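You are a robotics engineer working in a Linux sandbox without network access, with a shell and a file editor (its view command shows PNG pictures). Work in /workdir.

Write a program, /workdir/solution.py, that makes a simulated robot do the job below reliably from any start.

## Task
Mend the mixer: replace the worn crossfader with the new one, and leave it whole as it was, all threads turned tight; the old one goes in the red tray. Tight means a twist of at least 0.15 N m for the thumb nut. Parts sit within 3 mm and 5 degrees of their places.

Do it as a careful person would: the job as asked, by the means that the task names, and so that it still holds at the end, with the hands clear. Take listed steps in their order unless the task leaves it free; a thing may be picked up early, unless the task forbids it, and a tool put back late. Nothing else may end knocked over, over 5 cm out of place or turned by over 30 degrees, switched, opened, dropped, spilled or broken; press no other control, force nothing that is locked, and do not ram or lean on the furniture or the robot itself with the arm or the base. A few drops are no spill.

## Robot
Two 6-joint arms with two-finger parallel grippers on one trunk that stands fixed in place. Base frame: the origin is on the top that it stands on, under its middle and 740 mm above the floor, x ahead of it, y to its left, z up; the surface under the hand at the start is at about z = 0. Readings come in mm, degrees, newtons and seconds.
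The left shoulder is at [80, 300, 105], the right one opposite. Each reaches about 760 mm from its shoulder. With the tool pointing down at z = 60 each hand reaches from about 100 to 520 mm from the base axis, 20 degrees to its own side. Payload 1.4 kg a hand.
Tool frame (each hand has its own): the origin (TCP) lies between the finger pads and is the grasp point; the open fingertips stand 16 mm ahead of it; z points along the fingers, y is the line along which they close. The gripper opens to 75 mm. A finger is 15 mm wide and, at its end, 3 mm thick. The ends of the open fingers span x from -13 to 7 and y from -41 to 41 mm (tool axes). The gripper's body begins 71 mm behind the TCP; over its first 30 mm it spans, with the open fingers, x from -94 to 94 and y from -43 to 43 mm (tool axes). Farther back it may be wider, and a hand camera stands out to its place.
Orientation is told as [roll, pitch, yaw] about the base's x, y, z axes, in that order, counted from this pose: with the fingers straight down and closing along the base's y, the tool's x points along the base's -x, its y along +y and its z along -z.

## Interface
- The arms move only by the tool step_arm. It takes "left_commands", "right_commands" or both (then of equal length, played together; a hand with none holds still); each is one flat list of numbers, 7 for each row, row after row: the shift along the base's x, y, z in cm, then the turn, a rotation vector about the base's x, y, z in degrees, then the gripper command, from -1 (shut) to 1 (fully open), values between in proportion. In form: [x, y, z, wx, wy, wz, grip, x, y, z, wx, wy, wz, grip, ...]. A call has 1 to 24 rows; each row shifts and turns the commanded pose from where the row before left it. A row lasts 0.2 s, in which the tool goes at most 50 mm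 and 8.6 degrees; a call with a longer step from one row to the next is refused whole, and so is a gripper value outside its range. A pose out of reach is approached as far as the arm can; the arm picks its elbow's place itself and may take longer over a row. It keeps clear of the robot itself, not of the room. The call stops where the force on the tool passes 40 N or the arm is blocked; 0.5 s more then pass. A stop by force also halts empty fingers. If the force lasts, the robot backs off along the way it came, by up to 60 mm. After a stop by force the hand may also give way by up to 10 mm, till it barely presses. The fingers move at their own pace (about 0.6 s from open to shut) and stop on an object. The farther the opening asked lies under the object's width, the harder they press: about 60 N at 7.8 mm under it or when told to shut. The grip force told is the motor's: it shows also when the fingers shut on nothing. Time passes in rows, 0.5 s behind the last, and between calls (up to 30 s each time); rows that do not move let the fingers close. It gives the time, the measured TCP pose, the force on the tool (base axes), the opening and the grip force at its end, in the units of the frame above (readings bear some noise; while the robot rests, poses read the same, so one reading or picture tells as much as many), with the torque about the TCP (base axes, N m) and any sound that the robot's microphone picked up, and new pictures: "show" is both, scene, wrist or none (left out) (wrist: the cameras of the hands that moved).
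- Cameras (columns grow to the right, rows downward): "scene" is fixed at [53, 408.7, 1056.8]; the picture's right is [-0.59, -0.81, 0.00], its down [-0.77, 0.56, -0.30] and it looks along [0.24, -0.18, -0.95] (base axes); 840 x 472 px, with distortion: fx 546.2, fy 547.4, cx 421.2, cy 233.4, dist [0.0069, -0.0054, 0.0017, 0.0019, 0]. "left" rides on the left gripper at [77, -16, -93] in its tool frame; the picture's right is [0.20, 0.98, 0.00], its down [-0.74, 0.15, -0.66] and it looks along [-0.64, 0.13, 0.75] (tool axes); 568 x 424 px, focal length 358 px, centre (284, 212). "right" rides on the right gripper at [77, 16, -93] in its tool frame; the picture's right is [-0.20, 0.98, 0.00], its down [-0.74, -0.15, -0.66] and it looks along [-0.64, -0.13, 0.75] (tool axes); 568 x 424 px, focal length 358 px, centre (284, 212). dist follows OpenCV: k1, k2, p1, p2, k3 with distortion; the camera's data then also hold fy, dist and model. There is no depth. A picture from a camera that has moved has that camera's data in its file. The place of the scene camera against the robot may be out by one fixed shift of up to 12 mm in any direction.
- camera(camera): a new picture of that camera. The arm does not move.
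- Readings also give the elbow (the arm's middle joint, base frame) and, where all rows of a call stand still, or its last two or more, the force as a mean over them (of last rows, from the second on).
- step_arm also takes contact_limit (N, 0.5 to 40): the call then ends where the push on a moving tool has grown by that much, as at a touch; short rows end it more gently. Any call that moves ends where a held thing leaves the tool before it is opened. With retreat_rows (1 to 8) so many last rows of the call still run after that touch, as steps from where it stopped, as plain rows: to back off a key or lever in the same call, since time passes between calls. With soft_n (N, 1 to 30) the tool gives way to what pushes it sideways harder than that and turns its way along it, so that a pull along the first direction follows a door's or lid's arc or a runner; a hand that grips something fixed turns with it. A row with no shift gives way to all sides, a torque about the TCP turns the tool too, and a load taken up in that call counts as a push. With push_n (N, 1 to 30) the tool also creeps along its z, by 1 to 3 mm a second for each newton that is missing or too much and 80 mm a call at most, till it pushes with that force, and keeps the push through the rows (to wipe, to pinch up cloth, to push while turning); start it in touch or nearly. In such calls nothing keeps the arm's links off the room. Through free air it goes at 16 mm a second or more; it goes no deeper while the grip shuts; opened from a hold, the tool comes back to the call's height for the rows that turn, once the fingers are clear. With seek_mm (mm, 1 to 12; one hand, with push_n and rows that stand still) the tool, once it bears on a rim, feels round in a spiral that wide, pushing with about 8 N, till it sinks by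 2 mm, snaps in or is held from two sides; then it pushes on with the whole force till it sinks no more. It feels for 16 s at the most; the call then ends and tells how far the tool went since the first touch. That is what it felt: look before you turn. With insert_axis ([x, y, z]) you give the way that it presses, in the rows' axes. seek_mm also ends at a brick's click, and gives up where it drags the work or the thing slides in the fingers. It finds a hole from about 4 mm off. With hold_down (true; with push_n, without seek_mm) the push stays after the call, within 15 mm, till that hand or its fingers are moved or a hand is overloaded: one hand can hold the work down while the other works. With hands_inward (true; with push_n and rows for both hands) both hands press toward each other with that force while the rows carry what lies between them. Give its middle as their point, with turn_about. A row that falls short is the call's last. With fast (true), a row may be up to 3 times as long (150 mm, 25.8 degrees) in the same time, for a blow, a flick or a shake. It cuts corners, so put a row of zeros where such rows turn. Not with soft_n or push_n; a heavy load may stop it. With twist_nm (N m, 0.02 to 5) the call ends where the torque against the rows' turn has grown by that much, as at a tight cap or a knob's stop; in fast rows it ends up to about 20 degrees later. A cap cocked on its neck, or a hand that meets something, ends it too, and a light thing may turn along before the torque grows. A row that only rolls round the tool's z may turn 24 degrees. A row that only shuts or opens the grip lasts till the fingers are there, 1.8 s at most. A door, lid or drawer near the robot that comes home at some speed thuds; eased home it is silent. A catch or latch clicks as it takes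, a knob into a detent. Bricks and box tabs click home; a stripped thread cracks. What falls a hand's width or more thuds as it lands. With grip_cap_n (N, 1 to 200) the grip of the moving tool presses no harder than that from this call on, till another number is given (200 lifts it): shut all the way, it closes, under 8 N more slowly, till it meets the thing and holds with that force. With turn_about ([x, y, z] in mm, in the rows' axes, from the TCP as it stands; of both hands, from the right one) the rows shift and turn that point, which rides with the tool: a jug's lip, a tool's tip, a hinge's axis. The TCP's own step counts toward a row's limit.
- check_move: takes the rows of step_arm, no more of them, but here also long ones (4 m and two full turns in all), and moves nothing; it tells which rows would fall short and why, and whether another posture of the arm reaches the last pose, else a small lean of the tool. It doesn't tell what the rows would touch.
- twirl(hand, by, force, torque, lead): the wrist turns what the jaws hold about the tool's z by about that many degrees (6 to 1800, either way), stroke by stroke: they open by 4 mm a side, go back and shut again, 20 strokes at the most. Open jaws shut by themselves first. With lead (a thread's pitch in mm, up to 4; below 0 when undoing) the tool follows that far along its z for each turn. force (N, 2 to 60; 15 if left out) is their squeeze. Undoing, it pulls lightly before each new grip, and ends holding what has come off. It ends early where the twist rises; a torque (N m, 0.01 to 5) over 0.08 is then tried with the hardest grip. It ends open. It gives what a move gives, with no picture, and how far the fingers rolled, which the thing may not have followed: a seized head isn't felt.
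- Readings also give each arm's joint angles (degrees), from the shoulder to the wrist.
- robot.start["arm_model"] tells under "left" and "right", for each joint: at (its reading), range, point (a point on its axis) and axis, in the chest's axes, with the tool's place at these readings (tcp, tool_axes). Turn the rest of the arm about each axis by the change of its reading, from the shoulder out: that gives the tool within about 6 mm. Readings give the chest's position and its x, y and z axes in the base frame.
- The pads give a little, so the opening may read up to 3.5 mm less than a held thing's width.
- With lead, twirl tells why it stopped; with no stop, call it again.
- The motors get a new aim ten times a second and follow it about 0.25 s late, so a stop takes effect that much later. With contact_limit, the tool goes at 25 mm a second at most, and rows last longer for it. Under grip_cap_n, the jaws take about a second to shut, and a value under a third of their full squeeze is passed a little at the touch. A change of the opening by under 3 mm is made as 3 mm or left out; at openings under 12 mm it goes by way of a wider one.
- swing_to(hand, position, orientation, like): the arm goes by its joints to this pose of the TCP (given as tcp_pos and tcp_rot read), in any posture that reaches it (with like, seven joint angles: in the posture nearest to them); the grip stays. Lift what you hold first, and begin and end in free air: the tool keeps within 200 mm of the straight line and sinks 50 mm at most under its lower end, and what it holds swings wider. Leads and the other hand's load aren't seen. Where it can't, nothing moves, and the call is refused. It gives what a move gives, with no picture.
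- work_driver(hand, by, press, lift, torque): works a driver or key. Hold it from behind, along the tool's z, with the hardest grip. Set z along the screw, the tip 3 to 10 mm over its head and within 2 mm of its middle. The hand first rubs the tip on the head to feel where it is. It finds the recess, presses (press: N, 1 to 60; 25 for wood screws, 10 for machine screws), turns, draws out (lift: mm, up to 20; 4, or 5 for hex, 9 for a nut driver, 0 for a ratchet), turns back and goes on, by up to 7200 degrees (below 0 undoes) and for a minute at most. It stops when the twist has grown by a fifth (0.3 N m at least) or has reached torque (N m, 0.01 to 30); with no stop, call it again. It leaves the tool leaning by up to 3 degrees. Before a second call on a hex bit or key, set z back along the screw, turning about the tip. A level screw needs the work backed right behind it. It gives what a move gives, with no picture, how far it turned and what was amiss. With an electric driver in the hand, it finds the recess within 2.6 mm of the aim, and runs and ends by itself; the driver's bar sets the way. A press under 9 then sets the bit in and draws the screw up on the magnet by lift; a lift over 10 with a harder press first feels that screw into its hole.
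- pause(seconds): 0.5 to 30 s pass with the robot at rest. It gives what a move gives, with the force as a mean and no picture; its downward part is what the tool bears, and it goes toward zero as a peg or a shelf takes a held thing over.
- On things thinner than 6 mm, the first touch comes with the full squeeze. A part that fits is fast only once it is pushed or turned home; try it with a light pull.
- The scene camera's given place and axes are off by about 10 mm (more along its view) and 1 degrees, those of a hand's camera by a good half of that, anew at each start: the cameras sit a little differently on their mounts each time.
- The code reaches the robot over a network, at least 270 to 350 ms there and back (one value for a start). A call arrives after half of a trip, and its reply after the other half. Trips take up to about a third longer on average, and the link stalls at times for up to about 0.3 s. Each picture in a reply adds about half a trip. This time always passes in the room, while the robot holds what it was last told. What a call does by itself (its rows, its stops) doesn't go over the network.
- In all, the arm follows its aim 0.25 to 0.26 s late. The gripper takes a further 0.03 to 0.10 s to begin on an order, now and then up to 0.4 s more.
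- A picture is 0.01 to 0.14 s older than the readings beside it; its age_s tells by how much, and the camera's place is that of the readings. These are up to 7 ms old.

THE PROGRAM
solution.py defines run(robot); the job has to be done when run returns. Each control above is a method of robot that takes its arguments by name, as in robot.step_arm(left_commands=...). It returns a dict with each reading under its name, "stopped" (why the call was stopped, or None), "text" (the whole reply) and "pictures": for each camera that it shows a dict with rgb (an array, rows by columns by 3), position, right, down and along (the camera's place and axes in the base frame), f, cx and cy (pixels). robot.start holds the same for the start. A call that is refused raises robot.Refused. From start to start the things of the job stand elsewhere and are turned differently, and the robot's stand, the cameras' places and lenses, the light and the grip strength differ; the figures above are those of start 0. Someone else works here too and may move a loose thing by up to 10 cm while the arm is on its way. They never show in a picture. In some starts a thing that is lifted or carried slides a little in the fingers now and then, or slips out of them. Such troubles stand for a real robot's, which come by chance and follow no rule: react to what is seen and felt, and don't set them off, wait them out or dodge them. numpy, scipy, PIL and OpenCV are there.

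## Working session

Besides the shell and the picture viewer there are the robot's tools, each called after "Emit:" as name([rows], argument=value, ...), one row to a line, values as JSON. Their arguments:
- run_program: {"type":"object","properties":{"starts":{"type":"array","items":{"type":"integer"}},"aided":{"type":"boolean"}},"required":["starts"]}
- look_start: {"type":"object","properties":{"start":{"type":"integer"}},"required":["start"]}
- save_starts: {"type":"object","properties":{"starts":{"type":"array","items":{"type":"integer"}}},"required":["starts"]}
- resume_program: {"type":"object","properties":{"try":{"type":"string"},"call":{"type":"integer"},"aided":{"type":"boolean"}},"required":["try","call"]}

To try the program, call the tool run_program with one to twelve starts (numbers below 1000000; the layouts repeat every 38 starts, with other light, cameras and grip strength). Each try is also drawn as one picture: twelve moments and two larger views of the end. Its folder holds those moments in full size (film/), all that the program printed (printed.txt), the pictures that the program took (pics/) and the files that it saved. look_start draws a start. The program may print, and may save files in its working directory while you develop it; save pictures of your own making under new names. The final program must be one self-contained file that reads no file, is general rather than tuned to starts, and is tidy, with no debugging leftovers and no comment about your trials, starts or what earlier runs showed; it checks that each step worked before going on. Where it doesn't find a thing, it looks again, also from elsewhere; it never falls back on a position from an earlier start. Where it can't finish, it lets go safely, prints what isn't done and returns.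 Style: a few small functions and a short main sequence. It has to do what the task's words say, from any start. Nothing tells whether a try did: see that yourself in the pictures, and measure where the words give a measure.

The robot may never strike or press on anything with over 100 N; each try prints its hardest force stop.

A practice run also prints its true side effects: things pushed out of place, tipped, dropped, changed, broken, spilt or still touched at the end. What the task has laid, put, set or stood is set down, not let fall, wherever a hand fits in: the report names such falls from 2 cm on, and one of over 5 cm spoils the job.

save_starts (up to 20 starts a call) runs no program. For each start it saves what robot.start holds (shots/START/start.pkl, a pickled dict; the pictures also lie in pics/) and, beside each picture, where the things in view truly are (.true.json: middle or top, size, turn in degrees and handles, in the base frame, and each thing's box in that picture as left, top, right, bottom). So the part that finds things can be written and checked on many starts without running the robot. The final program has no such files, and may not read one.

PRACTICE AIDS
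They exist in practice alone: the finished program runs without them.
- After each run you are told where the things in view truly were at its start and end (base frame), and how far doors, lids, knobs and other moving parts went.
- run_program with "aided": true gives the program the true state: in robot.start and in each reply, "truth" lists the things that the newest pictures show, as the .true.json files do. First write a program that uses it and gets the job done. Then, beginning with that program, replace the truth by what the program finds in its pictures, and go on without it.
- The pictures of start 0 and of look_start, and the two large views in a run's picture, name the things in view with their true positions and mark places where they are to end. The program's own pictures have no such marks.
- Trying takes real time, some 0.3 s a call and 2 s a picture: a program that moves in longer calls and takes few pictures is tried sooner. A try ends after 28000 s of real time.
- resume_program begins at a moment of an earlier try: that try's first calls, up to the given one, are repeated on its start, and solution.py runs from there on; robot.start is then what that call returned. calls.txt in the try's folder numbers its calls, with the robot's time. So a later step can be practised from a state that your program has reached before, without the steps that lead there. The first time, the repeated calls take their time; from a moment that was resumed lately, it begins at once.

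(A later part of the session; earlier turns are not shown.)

```bash
cd /workdir && ls runs | tail -14 && wc -l src/*
```

```text
043_start151
043_start99
044_start155
044_start156
044_start157
044_start161
044_start163
044_start164
044_start165
044_start171
044_start176
044_start183
044_start184
044_start189
   74 src/10_geometry.py
  141 src/20_shapes.py
  279 src/30_vision.py
  171 src/40_arm.py
  331 src/50_things.py
   85 src/55_bench.py
  442 src/60_hand.py
  277 src/70_job.py
  111 src/80_main.py
 1911 total
```

```bash
cd /workdir && cat src/60_hand* src/70_job* src/80_main*
```

```text
# ---------------------------------------------------------------- taking and setting down

HOVER = 60
FIRM, CLOSE, NEAR, ROUGH = ((3, 3, 0.2, 0.4), 8), ((3, 3, 1, 1.5), 8), ((5, 4, 2, 4), 20), ((15, 10, 3, 4), 44)


def hand_points(gap):
    """Points on the outside of the hand and wrist, in the tool's frame; the first four are its tips."""
    fingers_side = np.linspace([(x, gap / 2 + 3, 16) for x in (-6.5, 6.8)], [(x, gap / 2 + 25, -66) for x in (-78, 6.8)], 5)
    body = [(side * x, y, -71) for side in (-1, 1) for x, y in ((94, 14), (94, 43), (63, 43), (32, 43))]
    wrist = [(100, 35, -115), (-85, 35, -170), (0, 35, -170), (-44, 35, -250)]
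    side = np.r_[fingers_side.reshape(-1, 3), body, wrist]
    return np.stack([side, side * (1, -1, 1)], 1).reshape(-1, 3)


class Hand:
    """Plans grips and routes for one arm, measures things with its camera and knows what it holds."""

    def __init__(self, arm, bench, mixer):
        self.arm, self.bench, self.mixer = arm, bench, mixer
        self.held = self.grip = self.as_taken = self.in_hand = self.helper = None
        self.barred, self.shunned, self.vain_looks = [], [], 0

    def place_of(self, thing):
        if thing is self.held:
            return self.arm.tool @ self.in_hand
        return self.mixer.place @ pose(z=thing.raised) @ thing.seat if thing in self.mixer.parts else thing.place

    def seats(self, thing):
        return Site(np.array([thing.seat @ pose(yaw=turn) for turn in thing.turns]), 0, self.mixer)

    def spots(self, thing, rest=UPRIGHT, skipped=None):
        """The places on the mat for a thing; those in the room that the face plate will need count less."""
        plate = self.mixer.plate
        site = self.bench.spots(thing, rest, self.arm.base, apply(self.mixer.place, (0, -75, 0)), skipped)
        kept = thing is not plate and plate in self.mixer.parts and self.best(plate, self.spots(plate, skipped=thing))
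        if kept:
            site.bonus[:] -= np.interp(outside(apply(site.places, thing.points), kept[1], plate.size).min(-1), (15, 25, 50), (120, 40, 0))
        return site

    def site_of(self, thing):
        if thing in self.mixer.parts:
            return Site(thing.seat[None], 0, self.mixer)
        host = self.bench.under(thing)
        place = inv(host.place) @ thing.place if host else thing.place if thing.askew else thing.levelled
        return Site(place[None], 0, host)

    def tools(self, thing, site, grip):
        """The hand's poses for a grip at a site's places; for a nut on its stud, all through a stroke."""
        turns = np.linspace(0, -grip.stroke, 4) if site.host is self.mixer and grip.stroke else [0]
        places = site.host.levelled @ site.places if site.host else site.places
        return np.array([places @ pose(yaw=turn) @ grip.pose for turn in turns])

    def rate(self, thing, site, grip):
        """How well the hand can hold a thing with this grip at a site's places; -inf where it can't."""
        tools = self.tools(thing, site, grip)
        slack = [self.arm.slack(pose(z=lift) @ tools) for lift in (0, 20, 45, 75)]
        reach = np.min([*slack[0], *slack[1], slack[2][0] + 4 if site.host else slack[1][0]], 0) - 2
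        usable = (reach > 0) & (tools[0, :, 2, 2] < -0.66) & self.arm.passes_mast(tools[0])
        for barred in self.barred:
            usable &= norm(apply(tools[[0, -1]], np.eye(3) * 100) - apply(barred, np.eye(3) * 100), axis=-1).max((0, 2)) > 15
        points = apply(tools[:, usable], hand_points(grip.opening))
        comfort = np.minimum(self.bench.comfort(points, [thing, site.host]), 2 * self.bench.room(points[..., 16:, :], [thing]) - 8)
        comfort = np.where(points[..., 4:, 2].min(-1) < 6, -1, comfort + 3 * (grip.play < Grip.play))
        crowding = np.interp(self.bench.room(points, self.bench.things), (0, 70), (25, 0))
        if not site.host:
            crowding += np.interp(self.bench.least(self.bench.open, points), (-20, 50), (25, 0))
        scores = np.full(len(usable), -np.inf)
        scores[usable] = np.where(comfort > 0, comfort - crowding, -np.inf).min(0)
        scores += np.interp(reach, (0, 5, 25), (0, 15, 18)) + np.clip(slack[2][0], -6, 0) + np.clip(slack[3][0], -3, 3) + site.bonus - 0.25 * grip.lean
        scores -= 8 * sum(norm(tools[0, :, :2, 3] - point, axis=-1) < 70 for point in self.shunned)
        if site.host is self.mixer:
            scores -= 0.06 * norm(apply(tools, [(-130, 0, 0)])[..., 0, :2] - self.mixer.place[:2, 3], axis=-1).mean(0)
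        return scores

    def cramping(self, thing, grip):
        """What it costs that the mixer hides a loose small part from the camera, or that its fittings are near the fingers."""
        place = inv(self.mixer.place) @ thing.place
        place[2, 3] += 61 * (self.bench.under(thing) is self.mixer) - apply(place, thing.points)[:, 2].min()
        sight = np.linspace(apply(place, thing.points).mean(0), (place @ grip.pose @ self.arm.mount)[:3, 3], 30)
        points = apply(place @ grip.pose, hand_points(grip.opening))
        room = self.mixer.off_fittings(np.linspace(points[:4], points[4:8], 5))
        hidden = outside(sight, UPRIGHT, (220, 300, 60)).min() < 0
        return np.inf if hidden or room < 1 else np.interp(room, (1, 8), (15, 0))

    def ease(self, thing, grip):
        """How well the hand can take a thing from where it is."""
        score = self.rate(thing, self.site_of(thing), grip)[0] - grip.cost
        return score - self.cramping(thing, grip) if score > -np.inf and thing.small and thing in self.bench.things else score

    def before(self, thing, site, later):
        """A site whose places also count by how well the thing can go on from them to a later one."""
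        site, later = site.thinned(3000), later.thinned(1500)
        bonus = np.full(len(site.places), -np.inf)
        for grip in thing.grips_at(site.places[0]) if len(bonus) else ():
            onward = self.rate(thing, later, grip).max(initial=-np.inf) if grip.lean < 40 and grip.cost < 25 else -np.inf
            if onward > -np.inf:
                bonus = np.maximum(bonus, onward + self.rate(thing, site, grip))
        return Site(site.places[bonus > -np.inf], bonus[bonus > -np.inf], None)

    def best(self, thing, site):
        """The grip and the place of a site that suit each other best, or None."""
        if thing is self.held:
            ways = [(0, self.grip)]
        else:
            ways = [(self.ease(thing, grip), grip) for grip in site.grips or thing.grips_at(self.place_of(thing))]
        best, limit = (-np.inf, None), 46 + np.max(site.bonus, initial=-99)
        for score, grip in sorted(ways, key=lambda way: -way[0]):
            if score + limit - 0.25 * grip.lean > best[0] + 1 and len(site.places):
                scores = score + self.rate(thing, site, grip)
                best = max(best, (scores.max(), (grip, site.places[scores.argmax()])), key=lambda option: option[0])
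        return best[1]

    def gets_to(self, thing, site, grip):
        """Asks the robot whether its body is in the way of a grip, and bars the grip there if so."""
        tools = self.tools(thing, site, grip)[:, 0]
        if self.route(self.above(tools[0], HOVER), tools):
            return True
        self.barred.append(tools[[0, -1], None])
        return False

    def choose(self, thing, site):
        """The best grip and place that the arm gets to, or None."""
        for _ in range(50):
            choice = self.best(thing, site)
            if choice is None:
                return None
            grip, goal = choice[0], Site(choice[1][None], 0, site.host)
            if (thing is self.held or self.gets_to(thing, self.site_of(thing), grip)) and self.gets_to(thing, goal, grip):
                return choice
        return None

    def plan(self, thing, site):
        choice = self.choose(thing, site)
        if choice is None:
            raise Trouble(f"there is no way to move the {thing.name}")
        return choice

    def above(self, tool, height):
        """The pose that far over another, or as far over it as the arm reaches."""
        options = [pose(z=lift) @ tool for lift in np.arange(height, 0, -5)]
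        return next((option for option in options if self.arm.slack(option) > 2), tool)

    def climb(self, tool, points, height):
        """Two poses that lift the points over a height: straight up, then by the shoulder."""
        top = high = self.above(tool, height - apply(tool, points)[:, 2].min())
        for lift in range(2, 30, 2):
            if apply(high, points)[:, 2].min() < height - 2:
                high = self.arm.tool_at(self.arm.posture(top) - (0, lift, 0, 0, 0, 0))
        return [top, high]

    def route(self, goal, onward=()):
        """The best way to a pose, over everything on the bench, that the robot's body allows; or None."""
        arm, routes = self.arm, []
        load = apply(self.in_hand, self.held.points) if self.held else np.zeros((1, 3))
        points = np.r_[hand_points(arm.opening), load]
        for height in (108, 145):
            first, last = self.climb(arm.tool, points, height), self.climb(goal, points, height)[::-1]
            swings = arm.posture([arm.tool, goal])[:, 0]
            for radius, roll in ((None, 0), (230, 0), (175, 0), (170, 20), (170, -20), (120, 0)):
                stops = first + [arm.lookout(swing, radius) @ pose(yaw=roll) for swing in swings if radius] + last
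                path = np.array([stops[0]] + [step for a, b in zip(stops, stops[1:]) for step in arm.swept(a, b)])
                off_arm = norm(apply(inv(arm.base) @ path, load)[..., :2], axis=-1).min(-1) - 60
                comfort = np.minimum(self.bench.comfort(apply(path, points)), off_arm)
                routes.append((comfort.min() + comfort.mean() - 0.1 * len(path), [*path, goal]))
        ranked = sorted(routes, key=lambda route: -route[0])
        return next((path for _, path in ranked if arm.reaches(path, onward)), None)

    def get_free(self):
        """Takes a joint off its end, and the hand so far off the robot's body that it can rise."""
        self.arm.free_joints()
        here, points = self.arm.tool, hand_points(self.arm.opening)
        rings = [[pose(*shift) @ here for shift in circle(0, 0, 8, across, 8)] for across in (30, 60, 90)]
        options = [here] + [tool for ring in rings for tool in sorted(ring, key=lambda tool: -self.bench.room(apply(tool, points)))]
        free = next((tool for tool in options if self.arm.slack(tool) > 0 and self.arm.reaches([tool], [self.above(tool, 100)])), here)
        if free is not here:
            self.arm.follow([free], pace=8)

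    def travel(self, goal):
        """Goes to a pose, and ends with a picture; where the arm falls short, it plans anew from there."""
        for tries_left in (2, 1, 0):
            path = self.route(goal)
            if path is None:
                raise Trouble("the robot's body is in the way")
            try:
                return self.arm.follow(path, look=True, settle=True)
            except Trouble:
                if self.arm.hitch is not FELL_SHORT or not tries_left:
                    raise
                self.get_free()

    @property
    def resting(self):
        return not self.held and norm(self.arm.tool - self.arm.lookout(0)) < 15

    def rest(self):
        if not self.resting:
            self.travel(self.arm.lookout(0))

    def surroundings(self, skipped, sought=False):
        """The shapes and places of the things that may hide a thing; what it lies on only counts while it is sought."""
        host = skipped in self.bench.things and not sought and self.bench.under(skipped)
        things = [thing for thing in [*self.bench.things, self.held] if thing not in (None, skipped, host)]
        return [(thing.shape, self.place_of(thing)) for thing in things]

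    def track(self, thing, scope=CLOSE, least=0.2):
        """Measures a loose thing, or the mixer around a part's seat, close to where it was; a small thing keeps its level."""
        subject, centre = (thing, UPRIGHT) if thing in self.bench.things else (self.mixer, thing.seat)
        doubt = np.multiply(scope[0], (1, 0.03 if subject.small else 1, 1, 1))
        place, score = measure(self.arm.view(), subject, subject.place, doubt, self.surroundings(subject), scope[1], centre)
        if score > least:
            subject.place = place
        return score > least

    def may_lie(self, thing, place):
        """Whether a thing can be at a place. A small part is not mistaken for another one, or for a rib or a knob."""
        points, others = apply(place, thing.points), [other for other in self.bench.things if other is not thing]
        moved = np.inf if thing.lost else norm((place - thing.place)[:2, 3])
        if thing.small:
            x, y, z = apply(inv(self.mixer.place), points.mean(0))
            twins = [other for other in others + self.mixer.parts if other.small]
            if any(norm((place - self.place_of(twin))[:2, 3]) < (14 if thing.lost else min(moved, 38)) for twin in twins):
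                return False
            if abs(x) < 110 and abs(y) < 150:
                return 50 < z < 88 and (thing.lost or moved < 15)
        on_mat = abs(points[:, 2].min()) < 30 and self.bench.least(self.bench.mat, points[:, None]).max() > 0
        return moved < 25 + thing.size.max() or on_mat or any(other.distance(points).min() < 10 for other in others)

    def proof_needed(self, thing, place):
        """The score that a sighting needs. A lost part has to show clearly at first, most of all on the glossy mixer."""
        if not self.may_lie(thing, place):
            return np.inf
        if not (thing.lost and thing.small) or norm(apply(place, thing.points).mean(0) - thing.middle) < 15:
            return 0.2
        looks, scores = ((12, 24), (0.45, 0.27)) if place[2, 3] > 40 else ((0, 5), (0.36, 0.22))
        return np.interp(self.vain_looks, looks, scores)

    def refresh(self, view):
        """Measures anew all that shows in a view, so that none of it is taken for a lost part."""
        for thing in self.bench.things:
            if not thing.lost and view.inside(view.pixels(apply(thing.place, thing.points))).any():
                place, score = home_in(view, thing, thing.place, self.surroundings(thing))
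                thing.place = place if score else thing.place

    def locate(self, thing, from_here=True):
        """Finds a loose thing again, from here or else from elsewhere."""
        old = thing.place
        for count, view in enumerate(self.views_of(old[:3, 3], from_here)):
            thing.lost |= count > 2 and thing.seat is not None
            if thing.lost and thing.small:
                self.refresh(view)
            place = find([view], thing, self.surroundings(thing, thing.lost), partial(self.proof_needed, thing))
            if place is not None:
                turns = thing.turns if abs(place[2, 2]) > 0.9 else [0]
                thing.place = min((place @ pose(yaw=turn) for turn in turns), key=lambda new: norm(new[:3, :3] - old[:3, :3]))
< truncated lines 258-460 >
...ts(thing, rolled(thing.size, 0 if stands(thing.place) else thing.short, on_end(thing.place))), thing.rest
    goal = goal if thing.small else hand.before(thing, goal, hand.seats(thing))
    if thing.place[2, 2] < -0.9:
        side, tipped = rolled(thing.size, 90), rolled(thing.size, 90 + thing.short)
        lying = hand.before(thing, hand.spots(thing, side), goal)
        goal = lying._replace(places=lying.places @ inv(side) @ tipped)
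        face_handily(hand, thing, tipped)
    yield hand, goal
    handy = hand.before(thing, hand.spots(thing, rest), goal)
    yield from ((hand, handy), (hand.helper, goal), (hand.helper, handy))
    yield hand.helper, hand.helper.spots(thing, rest)
    for worker in (hand, hand.helper) if thing.small else ():
        yield worker, worker.spots(thing, rest).thinned(3000)._replace(grips=thing.rescue_grips)


def way_to_stand(hand, thing, eager):
    """The first way that gives an easy grip; an eager hand takes any grip."""
    best, enough = (-np.inf, None), -np.inf if eager else 12
    for rank, (worker, site) in enumerate(ways_to_stand(hand, thing)):
        if worker.best(thing, site):
            worker.helper.rest()
            choice = worker.choose(thing, site)
            score = min(worker.ease(thing, choice[0]), 15) - 3 * rank if choice else -np.inf
            best = max(best, (score, (worker, site)), key=lambda way: way[0])
        if best[0] > enough - 3 * rank:
            break
    if best[1] is None:
        raise Trouble(f"there is no way to move the {thing.name}")
    return best[1]


def stand_up(hand, part):
    """Sees to it that a loose part stands on the mat, where the hand can take it to its seat."""
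    moved = False
    for _ in range(10):
        if stands(part.place) and not (part.askew or hand.bench.under(part)):
            hand.helper.rest()
            if hand.choose(part, hand.seats(part)):
                return
            for one in (hand, hand.helper):
                one.shunned += [part.place[:2, 3]] * 3
        worker, site = way_to_stand(hand, part, eager=moved)
        worker.helper.rest()
        if worker.reaches_for(part, site):
            worker.take(part, worker.grip)
            worker.set_down(site)
            moved = True
    raise Trouble(f"the {part.name} does not stand")


def pull_out(hand, part, site):
    """Pulls a cap or the crossfader out of its seat and sets it down."""
    grip = hand.approach(part, site)
    hand.close_in(part, grip.pose)
    hand.shut(part, grip)
    start = hand.arm.tool[2, 3]
    if not (hand.push(8, 88, lambda lag: hand.arm.tool[2, 3] > start + 12) and hand.grips_it()):
        raise Trouble(f"the {part.name} does not come off")
    hand.hold(part)
    hand.set_down(site)


def pull_off(hand, part):
    if part in hand.mixer.parts:
        pull_out(hand, part, hand.spots(part))
    stand_up(hand, part)


def stroke(start, end, lead=0):
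    """The steps of the screw motion from one pose to another, with a rise along the thread added."""
    share = expm(logm(end @ inv(start)).real / 18)
    path = [pose(z=lead * k / 18) @ np.linalg.matrix_power(share, k) @ start for k in range(19)]
    return steps_along(path)


def stroke_ends(hand, nut, grip):
    """Finds the aims for the clockwise and the other end of a stroke, and leaves the hand at the first."""
    far = pose(yaw=-grip.stroke) @ grip.pose
    hand.close_in(nut, grip.pose)
    near, hand.as_taken = hand.arm.aim, inv(grip.pose)
    if not any(hand.hover(nut, far, 30) for _ in range(3)):
        raise Trouble("the mixer is never where it was")
    hand.close_in(nut, far, 15)
    return hand.arm.aim, near


def unscrew(hand, nut):
    arm, site = hand.arm, hand.spots(nut)
    if nut in hand.mixer.parts:
        grip = hand.approach(nut, site)
        start, end = stroke_ends(hand, nut, grip)
        for count in range(1, 14 * 360 // grip.stroke):
            arm.opening, lead = 0, min(PITCH * grip.stroke / 360, THREAD - nut.raised)
            arm.run([STILL] + stroke(start, end, lead), grip_cap_n=200)
            nut.raised += lead
            if not hand.grips_it():
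                raise Trouble(f"the fingers lost the {nut.name}")
            if nut.raised > THREAD - 0.01 and count % 2:
                if arm.rise(14) > 8:
                    break
                arm.rise(-14)
            arm.opening = grip.opening
            arm.run([STILL] + stroke(end, start))
        else:
            raise Trouble(f"the {nut.name} does not come off")
        hand.hold(nut)
        hand.set_down(site)
    stand_up(hand, nut)


def lift_off(hand, plate):
    site = hand.spots(plate)
    if plate in hand.mixer.parts:
        hand.pick_up(plate, site)
        hand.set_down(site)
    stand_up(hand, plate)


def misfit(hand, part, seat):
    """How far each of a part's points is from where it belongs."""
    return apply(inv(hand.mixer.place @ seat) @ hand.place_of(part), part.points) - part.points


def align(hand, seat, heights):
    """Holds a part right over a seat, unless it already rests on something."""
    part, too_high = hand.held, 0
    for height in heights:
        hand.arm.follow([hand.mixer.place @ seat @ pose(z=height) @ inv(hand.in_hand)], look=True, settle=True, pace=12)
        hand.track(part, *((FIRM, 0.45) if part is hand.mixer.plate else ()))
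        hand.inspect()
        miss = misfit(hand, part, seat) - (0, 0, part.entry)
        too_high += miss[:, 2].min() > 1.5
        if (np.abs(miss[:, :2]).max() < 0.6 and np.abs(miss[:, 2]).max() < 2) or too_high > 1:
            return


def sinks(hand, seat, depth):
    """Lets the held part down, circling where it would first catch; tells whether it went in.

    The height at which a small part is caught tells better than a picture how low it hangs.
    """
    arm, part = hand.arm, hand.held
    spiral = [pose(yaw=45 * k) @ pose(3.5 * np.sin(np.pi * k / 20)) @ pose(yaw=-45 * k) for k in range(21)]
    arm.rise(-8, pace=2)
    arm.run(steps_along(spiral))
    arm.rise(4 - depth - part.sag, pace=3)
    left = misfit(hand, part, seat)
    x, y, height = left.mean(0)
    if height < part.entry - depth + 5 and np.ptp(left[:, 2]) < 10 and np.hypot(x, y) < 8:
        return True
    if part.small:
        hand.deepen(np.clip(height - (part.entry - CLEAR), -2, 5))
    arm.rise(4 + depth + part.sag)
    return False


def lower_into_seat(hand, part, depth):
    """Takes a part and lets it down onto its seat, trying a little aside where it catches."""
    site = hand.seats(part)
    hand.pick_up(part, site)
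    seat = hand.carry(site)
    align(hand, seat, [part.entry + 15])
    ahead = heading(inv(hand.mixer.place @ seat) @ hand.arm.tool)
    for aside, turn in [(0, 0)] * 2 + [(2.2, turn) for turn in (0, 180, 60, 240, 120, 300)] + [(4, 0), (4, 180)]:
        align(hand, seat @ pose(*apply(pose(yaw=ahead + turn), (aside, 0, 0))), [part.entry] * 4)
        if sinks(hand, seat, depth):
            return
    raise Trouble(f"the {part.name} does not go onto its seat")


def press_on(hand, part):
    """Presses a part home, after a new grip has let it settle straight on its seat."""
    arm = hand.arm
    stand_up(hand, part)
    arm.sounds = ""
    lower_into_seat(hand, part, part.entry - 1)
    for most in (45, 80):
        arm.relax(3)
        arm.set_opening(hand.grip.width + 8)
        arm.set_opening(0)
        if hand.push(-5, most, lambda lag: "snap" in arm.sounds):
            arm.relax()
            return hand.let_go(seated=True)
    raise Trouble(f"the {part.name} does not click home")


def lay_on(hand, plate):
    """The plate hides its seat, so the empty hand measures the seat first, from where it will hold the plate."""
    stand_up(hand, plate)
    grip = hand.plan(plate, hand.seats(plate))[0]
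    hand.arm.opening, grip.cost = grip.opening, grip.cost - 6
    if not any(hand.hover(hand.mixer, plate.seat @ grip.pose) for _ in range(3)):
        raise Trouble("the mixer is never where it was")
    for _ in range(2):
        hand.arm.follow([hand.mixer.place @ plate.seat @ pose(z=plate.entry) @ grip.pose], look=True, settle=True, pace=12)
        hand.track(hand.mixer, NEAR)
    lower_into_seat(hand, plate, plate.entry)
    hand.arm.relax(plate.sag)
    hand.let_go()
    if not hand.track(plate, ROUGH) or misfit(hand, plate, plate.seat)[:, 2].max() > 5:
        raise Trouble(f"the {plate.name} does not lie flat")
    hand.bench.things.remove(plate)
    hand.mixer.parts.append(plate)


def tighten(hand, idle):
    """Turns the gripped nut on in small steps; tells whether the twist rose well over 0.15 N m."""
    arm, credit = hand.arm, 0
    centre = (arm.tool @ inv(hand.grip.pose))[:3, 3]
    for _ in range(12):
        step = step_between(arm.tool, pose(*centre, yaw=-3) @ pose(*-centre) @ arm.tool)
        arm.run([step, STILL, STILL])
        credit += max(arm.read("torque")[2] - idle - 0.15, 0)
        if credit > 0.25:
            arm.run([-step])
            return True
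    return False


def run_down(hand, nut, grip, idle):
    """Turns a nut on with a light grip till it meets resistance; idle gathers the twists read before that."""
    arm, (end, start) = hand.arm, stroke_ends(hand, nut, grip)
    while nut.raised > -3:
        arm.run([STILL] + stroke(end, start))
        arm.opening, lead, before = 0, np.clip(nut.raised, 0, PITCH * grip.stroke / 360), arm.tool
        ran = arm.play([STILL] + stroke(start, end, -lead) + [STILL] * 2, grip_cap_n=25, twist_nm=0.2)
        nut.raised += PITCH * heading(arm.tool @ inv(before)) / 360
        if arm.read("finger_gap") < grip.width - 6:
            hand.hold(nut)
            raise Trouble(f"the {nut.name} is not on its stud")
        if not ran or arm.read("torque")[2] > np.median(idle) + 0.15:
            return True
        idle.append(arm.read("torque")[2])
        arm.opening = grip.opening
    return False


def screw_on(hand, nut):
    """Sets a nut on its stud and turns it tight; one that binds early or never does is taken off again."""
    if nut not in hand.mixer.parts:
        stand_up(hand, nut)
        lower_into_seat(hand, nut, nut.entry - THREAD)
        nut.raised = THREAD
        hand.let_go(seated=True)
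    idle = [0.05]
    for _ in range(4):
        grip = hand.approach(nut, hand.seats(nut))
        if not run_down(hand, nut, grip, idle):
            break
        hand.shut(nut, grip)
        tight = tighten(hand, np.median(idle))
        hand.let_go()
        if tight and nut.raised < 2:
            nut.raised = 0
            return
        if tight:
            break
    nut.raised = np.clip(nut.raised, 0, THREAD)
    unscrew(hand, nut)
    raise Trouble(f"the {nut.name} does not get tight")


# ---------------------------------------------------------------- the job

def discover(robot, arms, views, thing):
    """Finds a thing in the views so far, or else in more of them."""
    for swings in ((), (60, 20, 0), (100, -20, 0)):
        if swings:
            views += [view for arm in arms for view in arm.scan(swings)] + [scene_view(robot)]
        thing.place = find(views, thing)
        if thing.place is not None:
            return thing
    raise Trouble(f"the {thing.name} is not to be seen")


def scene_view(robot):
    return View(robot.camera(camera="scene")["pictures"]["scene"])


def survey(robot):
    """Looks round with all cameras; gives the hand that is to work, the tray and the new crossfader."""
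    arms, views = [Arm(robot, "left"), Arm(robot, "right")], [View(robot.start["pictures"]["scene"])]
    for arm in arms:
        own = [arm.view(), *arm.scan((0, 80, 40))]
        arm.calibrate(own)
        views += own
    views.append(scene_view(robot))
    mixer = discover(robot, arms, views, Mixer())
    plate = apply(mixer.place, (0, -90, 0))
    arm, idle = sorted(arms, key=lambda arm: arm.bearing(plate)[1])
    views += idle.scan([0]) + arm.scan((120, 155, -114, -76, -38))
    views.append(scene_view(robot))
    tray = discover(robot, arms, views, red_tray())
    fader = discover(robot, arms, views, crossfader("new crossfader", BLUE, BLUE))
    things = [mixer, tray, fader]
    hand, helper = (Hand(a, Bench(views, things, robot_parts(a, b)), mixer) for a, b in ((arm, idle), (idle, arm)))
    hand.helper, helper.helper = helper, hand
    swing, radius = arm.bearing(plate)
    hand.travel(arm.lookout(swing, np.clip(radius - 90, 120, 290)))
    hand.locate(mixer)
    return hand, tray, fader


def in_tray(part, tray):
    corners = apply(part.place, part.points) * (1, 1, 0) + (0, 0, tray.middle[2])
    return not (part.lost or part.askew) and tray.distance(corners).max() < 0


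def scrap(hand, fader, tray):
    """Pulls the worn crossfader out and sets it down along the middle of the tray."""
    places = np.array([pose(x, 0, 4, yaw=yaw) for x in (-15, 0, 15) for yaw in range(0, 360, 15)])
    bonus = 10 * np.abs(places[:, 0, 0]) - 0.3 * np.abs(places[:, 0, 3])
    if fader in hand.mixer.parts:
        pull_out(hand, fader, Site(places, bonus, tray))
    elif not in_tray(fader, tray):
        site = Site(places @ fader.rest, bonus, tray)
        hand.pick_up(fader, site)
        hand.set_down(site)
    if not in_tray(fader, tray):
        raise Trouble(f"the {fader.name} is not in the tray")


def steps_of_job(mixer, tray, new_fader):
    return [(stand_up, new_fader),
            *((pull_off, part) for part in mixer.caps),
            *((unscrew, part) for part in mixer.nuts),
            (lift_off, mixer.plate),
            (scrap, mixer.fader, tray),
            (press_on, new_fader),
            (lay_on, mixer.plate),
            *((screw_on, part) for part in mixer.nuts),
            *((press_on, part) for part in mixer.caps)]


def describe(step, part, *_):
    return f"{step.__name__.replace('_', ' ')} the {part.name}"


def works(action, *arguments):
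    """Runs an action, and tells what went wrong if it did not work."""
    try:
        action(*arguments)
    except Trouble as trouble:
        print(f"Trouble: {trouble}.")
        return False
    return True


def attempt(hand, step, part, *more):
    """Tries a step a few times, with the hands freed after each try that fails."""
    for _ in range(8):
        if works(step, hand, part, *more):
            return True
        worker = max(hand, hand.helper, key=lambda one: one.arm.reply["time"])
        worker.distrust(part)
        if not any(works(worker.recover, part) for _ in range(3)):
            return False
    return False


def run(robot):
    try:
        hand, tray, new_fader = survey(robot)
    except Trouble as trouble:
        return print(f"Nothing is done: {trouble}.")
    steps = steps_of_job(hand.mixer, tray, new_fader)
    while steps and attempt(hand, *steps[0]):
        steps.pop(0)
    works(hand.rest)
    works(hand.helper.rest)
    print(f"Not done: {', '.join(describe(*step) for step in steps)}." if steps else "The mixer is mended.")
```

```bash
cd /workdir && sed -n 250,442p src/60_hand.py; sed -n 1,25p src/70_job.py
```

```text
        for count, view in enumerate(self.views_of(old[:3, 3], from_here)):
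            thing.lost |= count > 2 and thing.seat is not None
            if thing.lost and thing.small:
                self.refresh(view)
            place = find([view], thing, self.surroundings(thing, thing.lost), partial(self.proof_needed, thing))
            if place is not None:
                turns = thing.turns if abs(place[2, 2]) > 0.9 else [0]
                thing.place = min((place @ pose(yaw=turn) for turn in turns), key=lambda new: norm(new[:3, :3] - old[:3, :3]))
                return
            self.vain_looks += 1
        raise Trouble(f"the {thing.name} is not to be seen")

    def views_of(self, point, from_here):
        """Views from here, from around a point, and then from all round the arm's foot."""
        if from_here:
            yield self.arm.view()
        self.arm.opening = self.arm.opening if self.held else 75
        swing, radius = self.arm.bearing(point)
        around = [(np.degrees(aside / radius), radius - nearer) for nearer, aside in ((110, 0), (170, 60), (170, -60), (50, 70), (50, -70))]
        for turn, reach in around + [(side * turn, reach) for side in (1, -1) for turn in (30, 65, 100) for reach in (120, 270)]:
            lookout = self.arm.lookout(swing + turn, np.clip(reach, 120, 290))
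            clear = self.bench.least(self.bench.open, apply(lookout, hand_points(75))) > 0
            path = (clear or reach <= 120 or (turn, reach) in around) and self.route(lookout)
            if path:
                self.arm.follow(path, look=True, settle=True)
                yield self.arm.view()

    def inspect(self):
        """Measures how the held thing sits in the fingers, whose shadow hides what is printed on it."""
        view, shape = self.arm.view(), (self.held.body or self.held.shape).at(self.as_taken)
        others = view.hand + self.surroundings(self.held)
        for search, least in ((0, 0.4), (30, 0.5)):
            place, quality = fit(view, shape, self.arm.tool, self.held.slip, others, search, 100)
            if quality > least:
                self.in_hand = inv(self.arm.tool) @ place @ self.as_taken
                return

    def deepen(self, depth):
        """Takes note that the held thing hangs that much lower than it seemed to, on the same line of sight."""
        sight = self.in_hand[:3, 3] - self.arm.mount[:3, 3]
        self.as_taken = self.in_hand = pose(*sight * depth / -(self.arm.tool[2, :3] @ sight)) @ self.in_hand

    def confirm(self, thing):
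        """Measures a loose thing or a part's seat anew; tells whether it is about where it was."""
        subject = thing if thing in self.bench.things else self.mixer
        old, tool = subject.place, self.arm.tool
        if subject is not self.mixer or not self.track(thing, ROUGH, 0.35):
            self.locate(subject)
        change = step_between(old, subject.place)
        return norm(change[:2]) < 20 and norm(change[3:]) < 15 and norm(self.arm.tool - tool) < 2

    def hover(self, thing, tool, height=HOVER):
        """Brings the hand over a pose on a thing; tells whether the thing is about where it was."""
        self.travel(self.above(self.place_of(thing) @ tool, height))
        return self.confirm(thing)

    def reaches_for(self, thing, site):
        """Brings the open hand over a thing that is to go to a site; tells whether the thing lies as it was thought to."""
        self.grip = self.plan(thing, site)[0]
        self.arm.opening = self.grip.opening
        return self.hover(thing, self.grip.pose) and (not thing.lost or self.ease(thing, self.grip) > -np.inf)

    def approach(self, thing, site):
        if not any(self.reaches_for(thing, site) for _ in range(4)):
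            raise Trouble(f"the {thing.name} is never where it was")
        return self.grip

    def feel_level(self, thing, grip):
        """Touches the mat on both sides of a small thing, to learn how far from the camera it was seen.

        The hand is never quite level, so one finger touches a little early.
        """
        sight = apply(thing.place, (0, 0, 10)) - (self.arm.tool @ self.arm.mount)[:3, 3]
        self.arm.follow([pose(z=18) @ thing.place @ grip], settle=True, pace=12)
        if not self.push(-5, 70, lambda lag: lag > 8):
            raise Trouble(f"there is nothing under the {thing.name}")
        level = apply(self.arm.tool, hand_points(self.arm.opening)[:4])[:, 2].min() - 1.3
        thing.place = pose(*sight * (level - thing.level) / sight[2]) @ thing.place
        self.arm.relax(-6)

    def close_in(self, thing, grip, height=25):
        """Brings the open fingers around a thing, from a height, till they get no closer."""
        misses = [np.inf]
        for back in (height, 0, 0, 0, 0):
            self.arm.follow([self.place_of(thing) @ grip @ pose(z=-back)], look=True, settle=True, pace=12)
            if not self.track(thing, NEAR if back else CLOSE):
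                raise Trouble(f"the {thing.name} is not where it was")
            miss = step_between(self.arm.tool, self.place_of(thing) @ grip)
            misses.append(norm(miss[:3]))
            if (misses[-1] < 1.3 and norm(miss[3:]) < 2) or (len(misses) > 3 and 0.8 * misses[-2] < misses[-1] < 4):
                break
        if min(misses[-2:]) > 4:
            raise Trouble(f"the fingers do not get around the {thing.name}")

    def shut(self, thing, grip):
        """Shuts the fingers, which square the thing up and centre it between them."""
        offset = to_twist(inv(self.arm.tool) @ self.place_of(thing) @ grip.pose)
        self.grip, self.as_taken = grip, to_pose(offset * (1, 0, 1, 0, 1, 0)) @ inv(grip.pose)
        self.arm.set_opening(0, grip_cap_n=200)
        if not self.grips_it():
            raise Trouble(f"the fingers missed the {thing.name}")

    def grips_it(self):
        gap = self.arm.read("finger_gap")
        return self.arm.opening == 0 and gap > 4 and abs(gap - self.grip.width) < self.grip.leeway

    def hold(self, thing):
        (self.mixer.parts if thing in self.mixer.parts else self.bench.things).remove(thing)
        self.held, self.in_hand, thing.lost, self.vain_looks = thing, self.as_taken, False, 0

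    def pick_up(self, thing, site):
        self.take(thing, self.approach(thing, site))

    def take(self, thing, grip):
        if thing.small:
            self.feel_level(thing, grip.pose)
        self.close_in(thing, grip.pose, 8 if thing.small else 25)
        self.shut(thing, grip)
        self.hold(thing)
        self.arm.follow([self.above(self.arm.tool, 45 + thing.sag)], pace=10)

    def push(self, step, most, done):
        """Moves the aim up or down in steps, with the hand kept straight, till done(lag); tells if so."""
        arm, start = self.arm, self.arm.tool
        for aim in np.arange(step, np.sign(step) * (most + 1), step):
            ran = arm.play([np.r_[0, 0, step, np.clip(0.8 * step_between(arm.tool, start)[3:], -1, 1)]])
            if done(0 if arm.hitch is FELL_SHORT else abs(aim - (arm.tool[2, 3] - start[2, 3]))):
                return True
            if not ran:
                raise Trouble(arm.hitch)
        return False

    def let_go(self, seated=False):
        """Opens the fingers, rises and takes a picture."""
        if self.held:
            self.held.place = self.place_of(self.held)
            (self.mixer.parts if seated else self.bench.things).append(self.held)
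            self.held = None
        if self.arm.opening == 0:
            self.arm.set_opening(max(self.grip.width, self.arm.read("finger_gap")) + self.grip.play)
        self.arm.follow([self.above(self.arm.tool, 50)], look=True, pace=12)

    def carry(self, site):
        """Brings the held thing over the best of a site's places, and gives that place."""
        for _ in range(4):
            place, old = self.plan(self.held, site)[1], site.frame
            self.travel(self.above(old @ place @ inv(self.in_hand), 50))
            self.inspect()
            if not site.host or self.held is self.mixer.plate or self.confirm(self.held if site.host is self.mixer else site.host):
                return place
        raise Trouble(f"the {site.host.name} is never where it was")

    def lower(self):
        """Lets the held thing down till something bears it, lets go, and looks how it lies."""
        thing = self.held
        if not self.push(-5, 160, lambda lag: lag > 8 + thing.sag):
            raise Trouble(f"there is nothing under the {thing.name}")
        self.arm.relax(3 + thing.sag)
        self.let_go()
        thing.place = pose(z=thing.level) @ thing.levelled
        self.locate(thing)

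    def set_down(self, site):
        place = self.carry(site)
        self.arm.follow([self.above(site.frame @ place @ inv(self.in_hand), 18 + self.held.sag)], settle=True, pace=12)
        self.lower()

    def put_aside(self):
        """Sets the held thing down on the mat, or right here if the arm gets to no free place."""
        self.held.place = self.place_of(self.held)
        site = self.spots(self.held, self.held.rest)
        if self.choose(self.held, site):
            return self.set_down(site)
        self.lower()

    def distrust(self, thing):
        """Makes the last grip dearer, and those that close along the same line, and the place of the hand."""
        self.shunned.append(self.arm.tool[:2, 3])
        for grip in [*thing.grips, *thing.side_grips, *thing.rescue_grips] if self.grip else ():
            grip.cost += 3 * (grip is self.grip) + 3 * (abs(grip.pose[:3, 1] @ self.grip.pose[:3, 1]) > 0.9)

    def recover(self, thing):
        """Gets clear after a step went wrong; puts down what the fingers hold, or else looks for the thing."""
        self.arm.relax()
        self.get_free()
        if self.held and self.grips_it():
            self.arm.follow([self.above(self.arm.tool, 30)], pace=8)
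            return self.put_aside()
        fell = thing is self.held
        thing.lost |= fell
        self.let_go()
        if thing in self.bench.things:
            self.locate(thing, from_here=fell)


# ---------------------------------------------------------------- the steps of the job

THREAD, PITCH, CLEAR = 6.2, 1, 4


def face_handily(hand, thing, tipped):
    """Of the like poses of a thing that is upside down, takes the one from which it is tipped best."""
    site, turns = hand.site_of(thing), np.array([pose(yaw=turn) for turn in thing.turns])
    site = site._replace(places=site.places @ turns)
    ways = [grip for grip in thing.side_grips if (tipped @ grip.pose)[2, 2] < -0.66]
    thing.place = thing.place @ turns[np.max([hand.rate(thing, site, grip) for grip in ways], 0).argmax()]


def ways_to_stand(hand, thing):
    """Pairs of a hand and a site: to roll a part one face on toward upright, or else to lay it handier for that."""
    goal, rest = hand.spots(thing, rolled(thing.size, 0 if stands(thing.place) else thing.short, on_end(thing.place))), thing.rest
    goal = goal if thing.small else hand.before(thing, goal, hand.seats(thing))
    if thing.place[2, 2] < -0.9:
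        side, tipped = rolled(thing.size, 90), rolled(thing.size, 90 + thing.short)
        lying = hand.before(thing, hand.spots(thing, side), goal)
        goal = lying._replace(places=lying.places @ inv(side) @ tipped)
        face_handily(hand, thing, tipped)
    yield hand, goal
```

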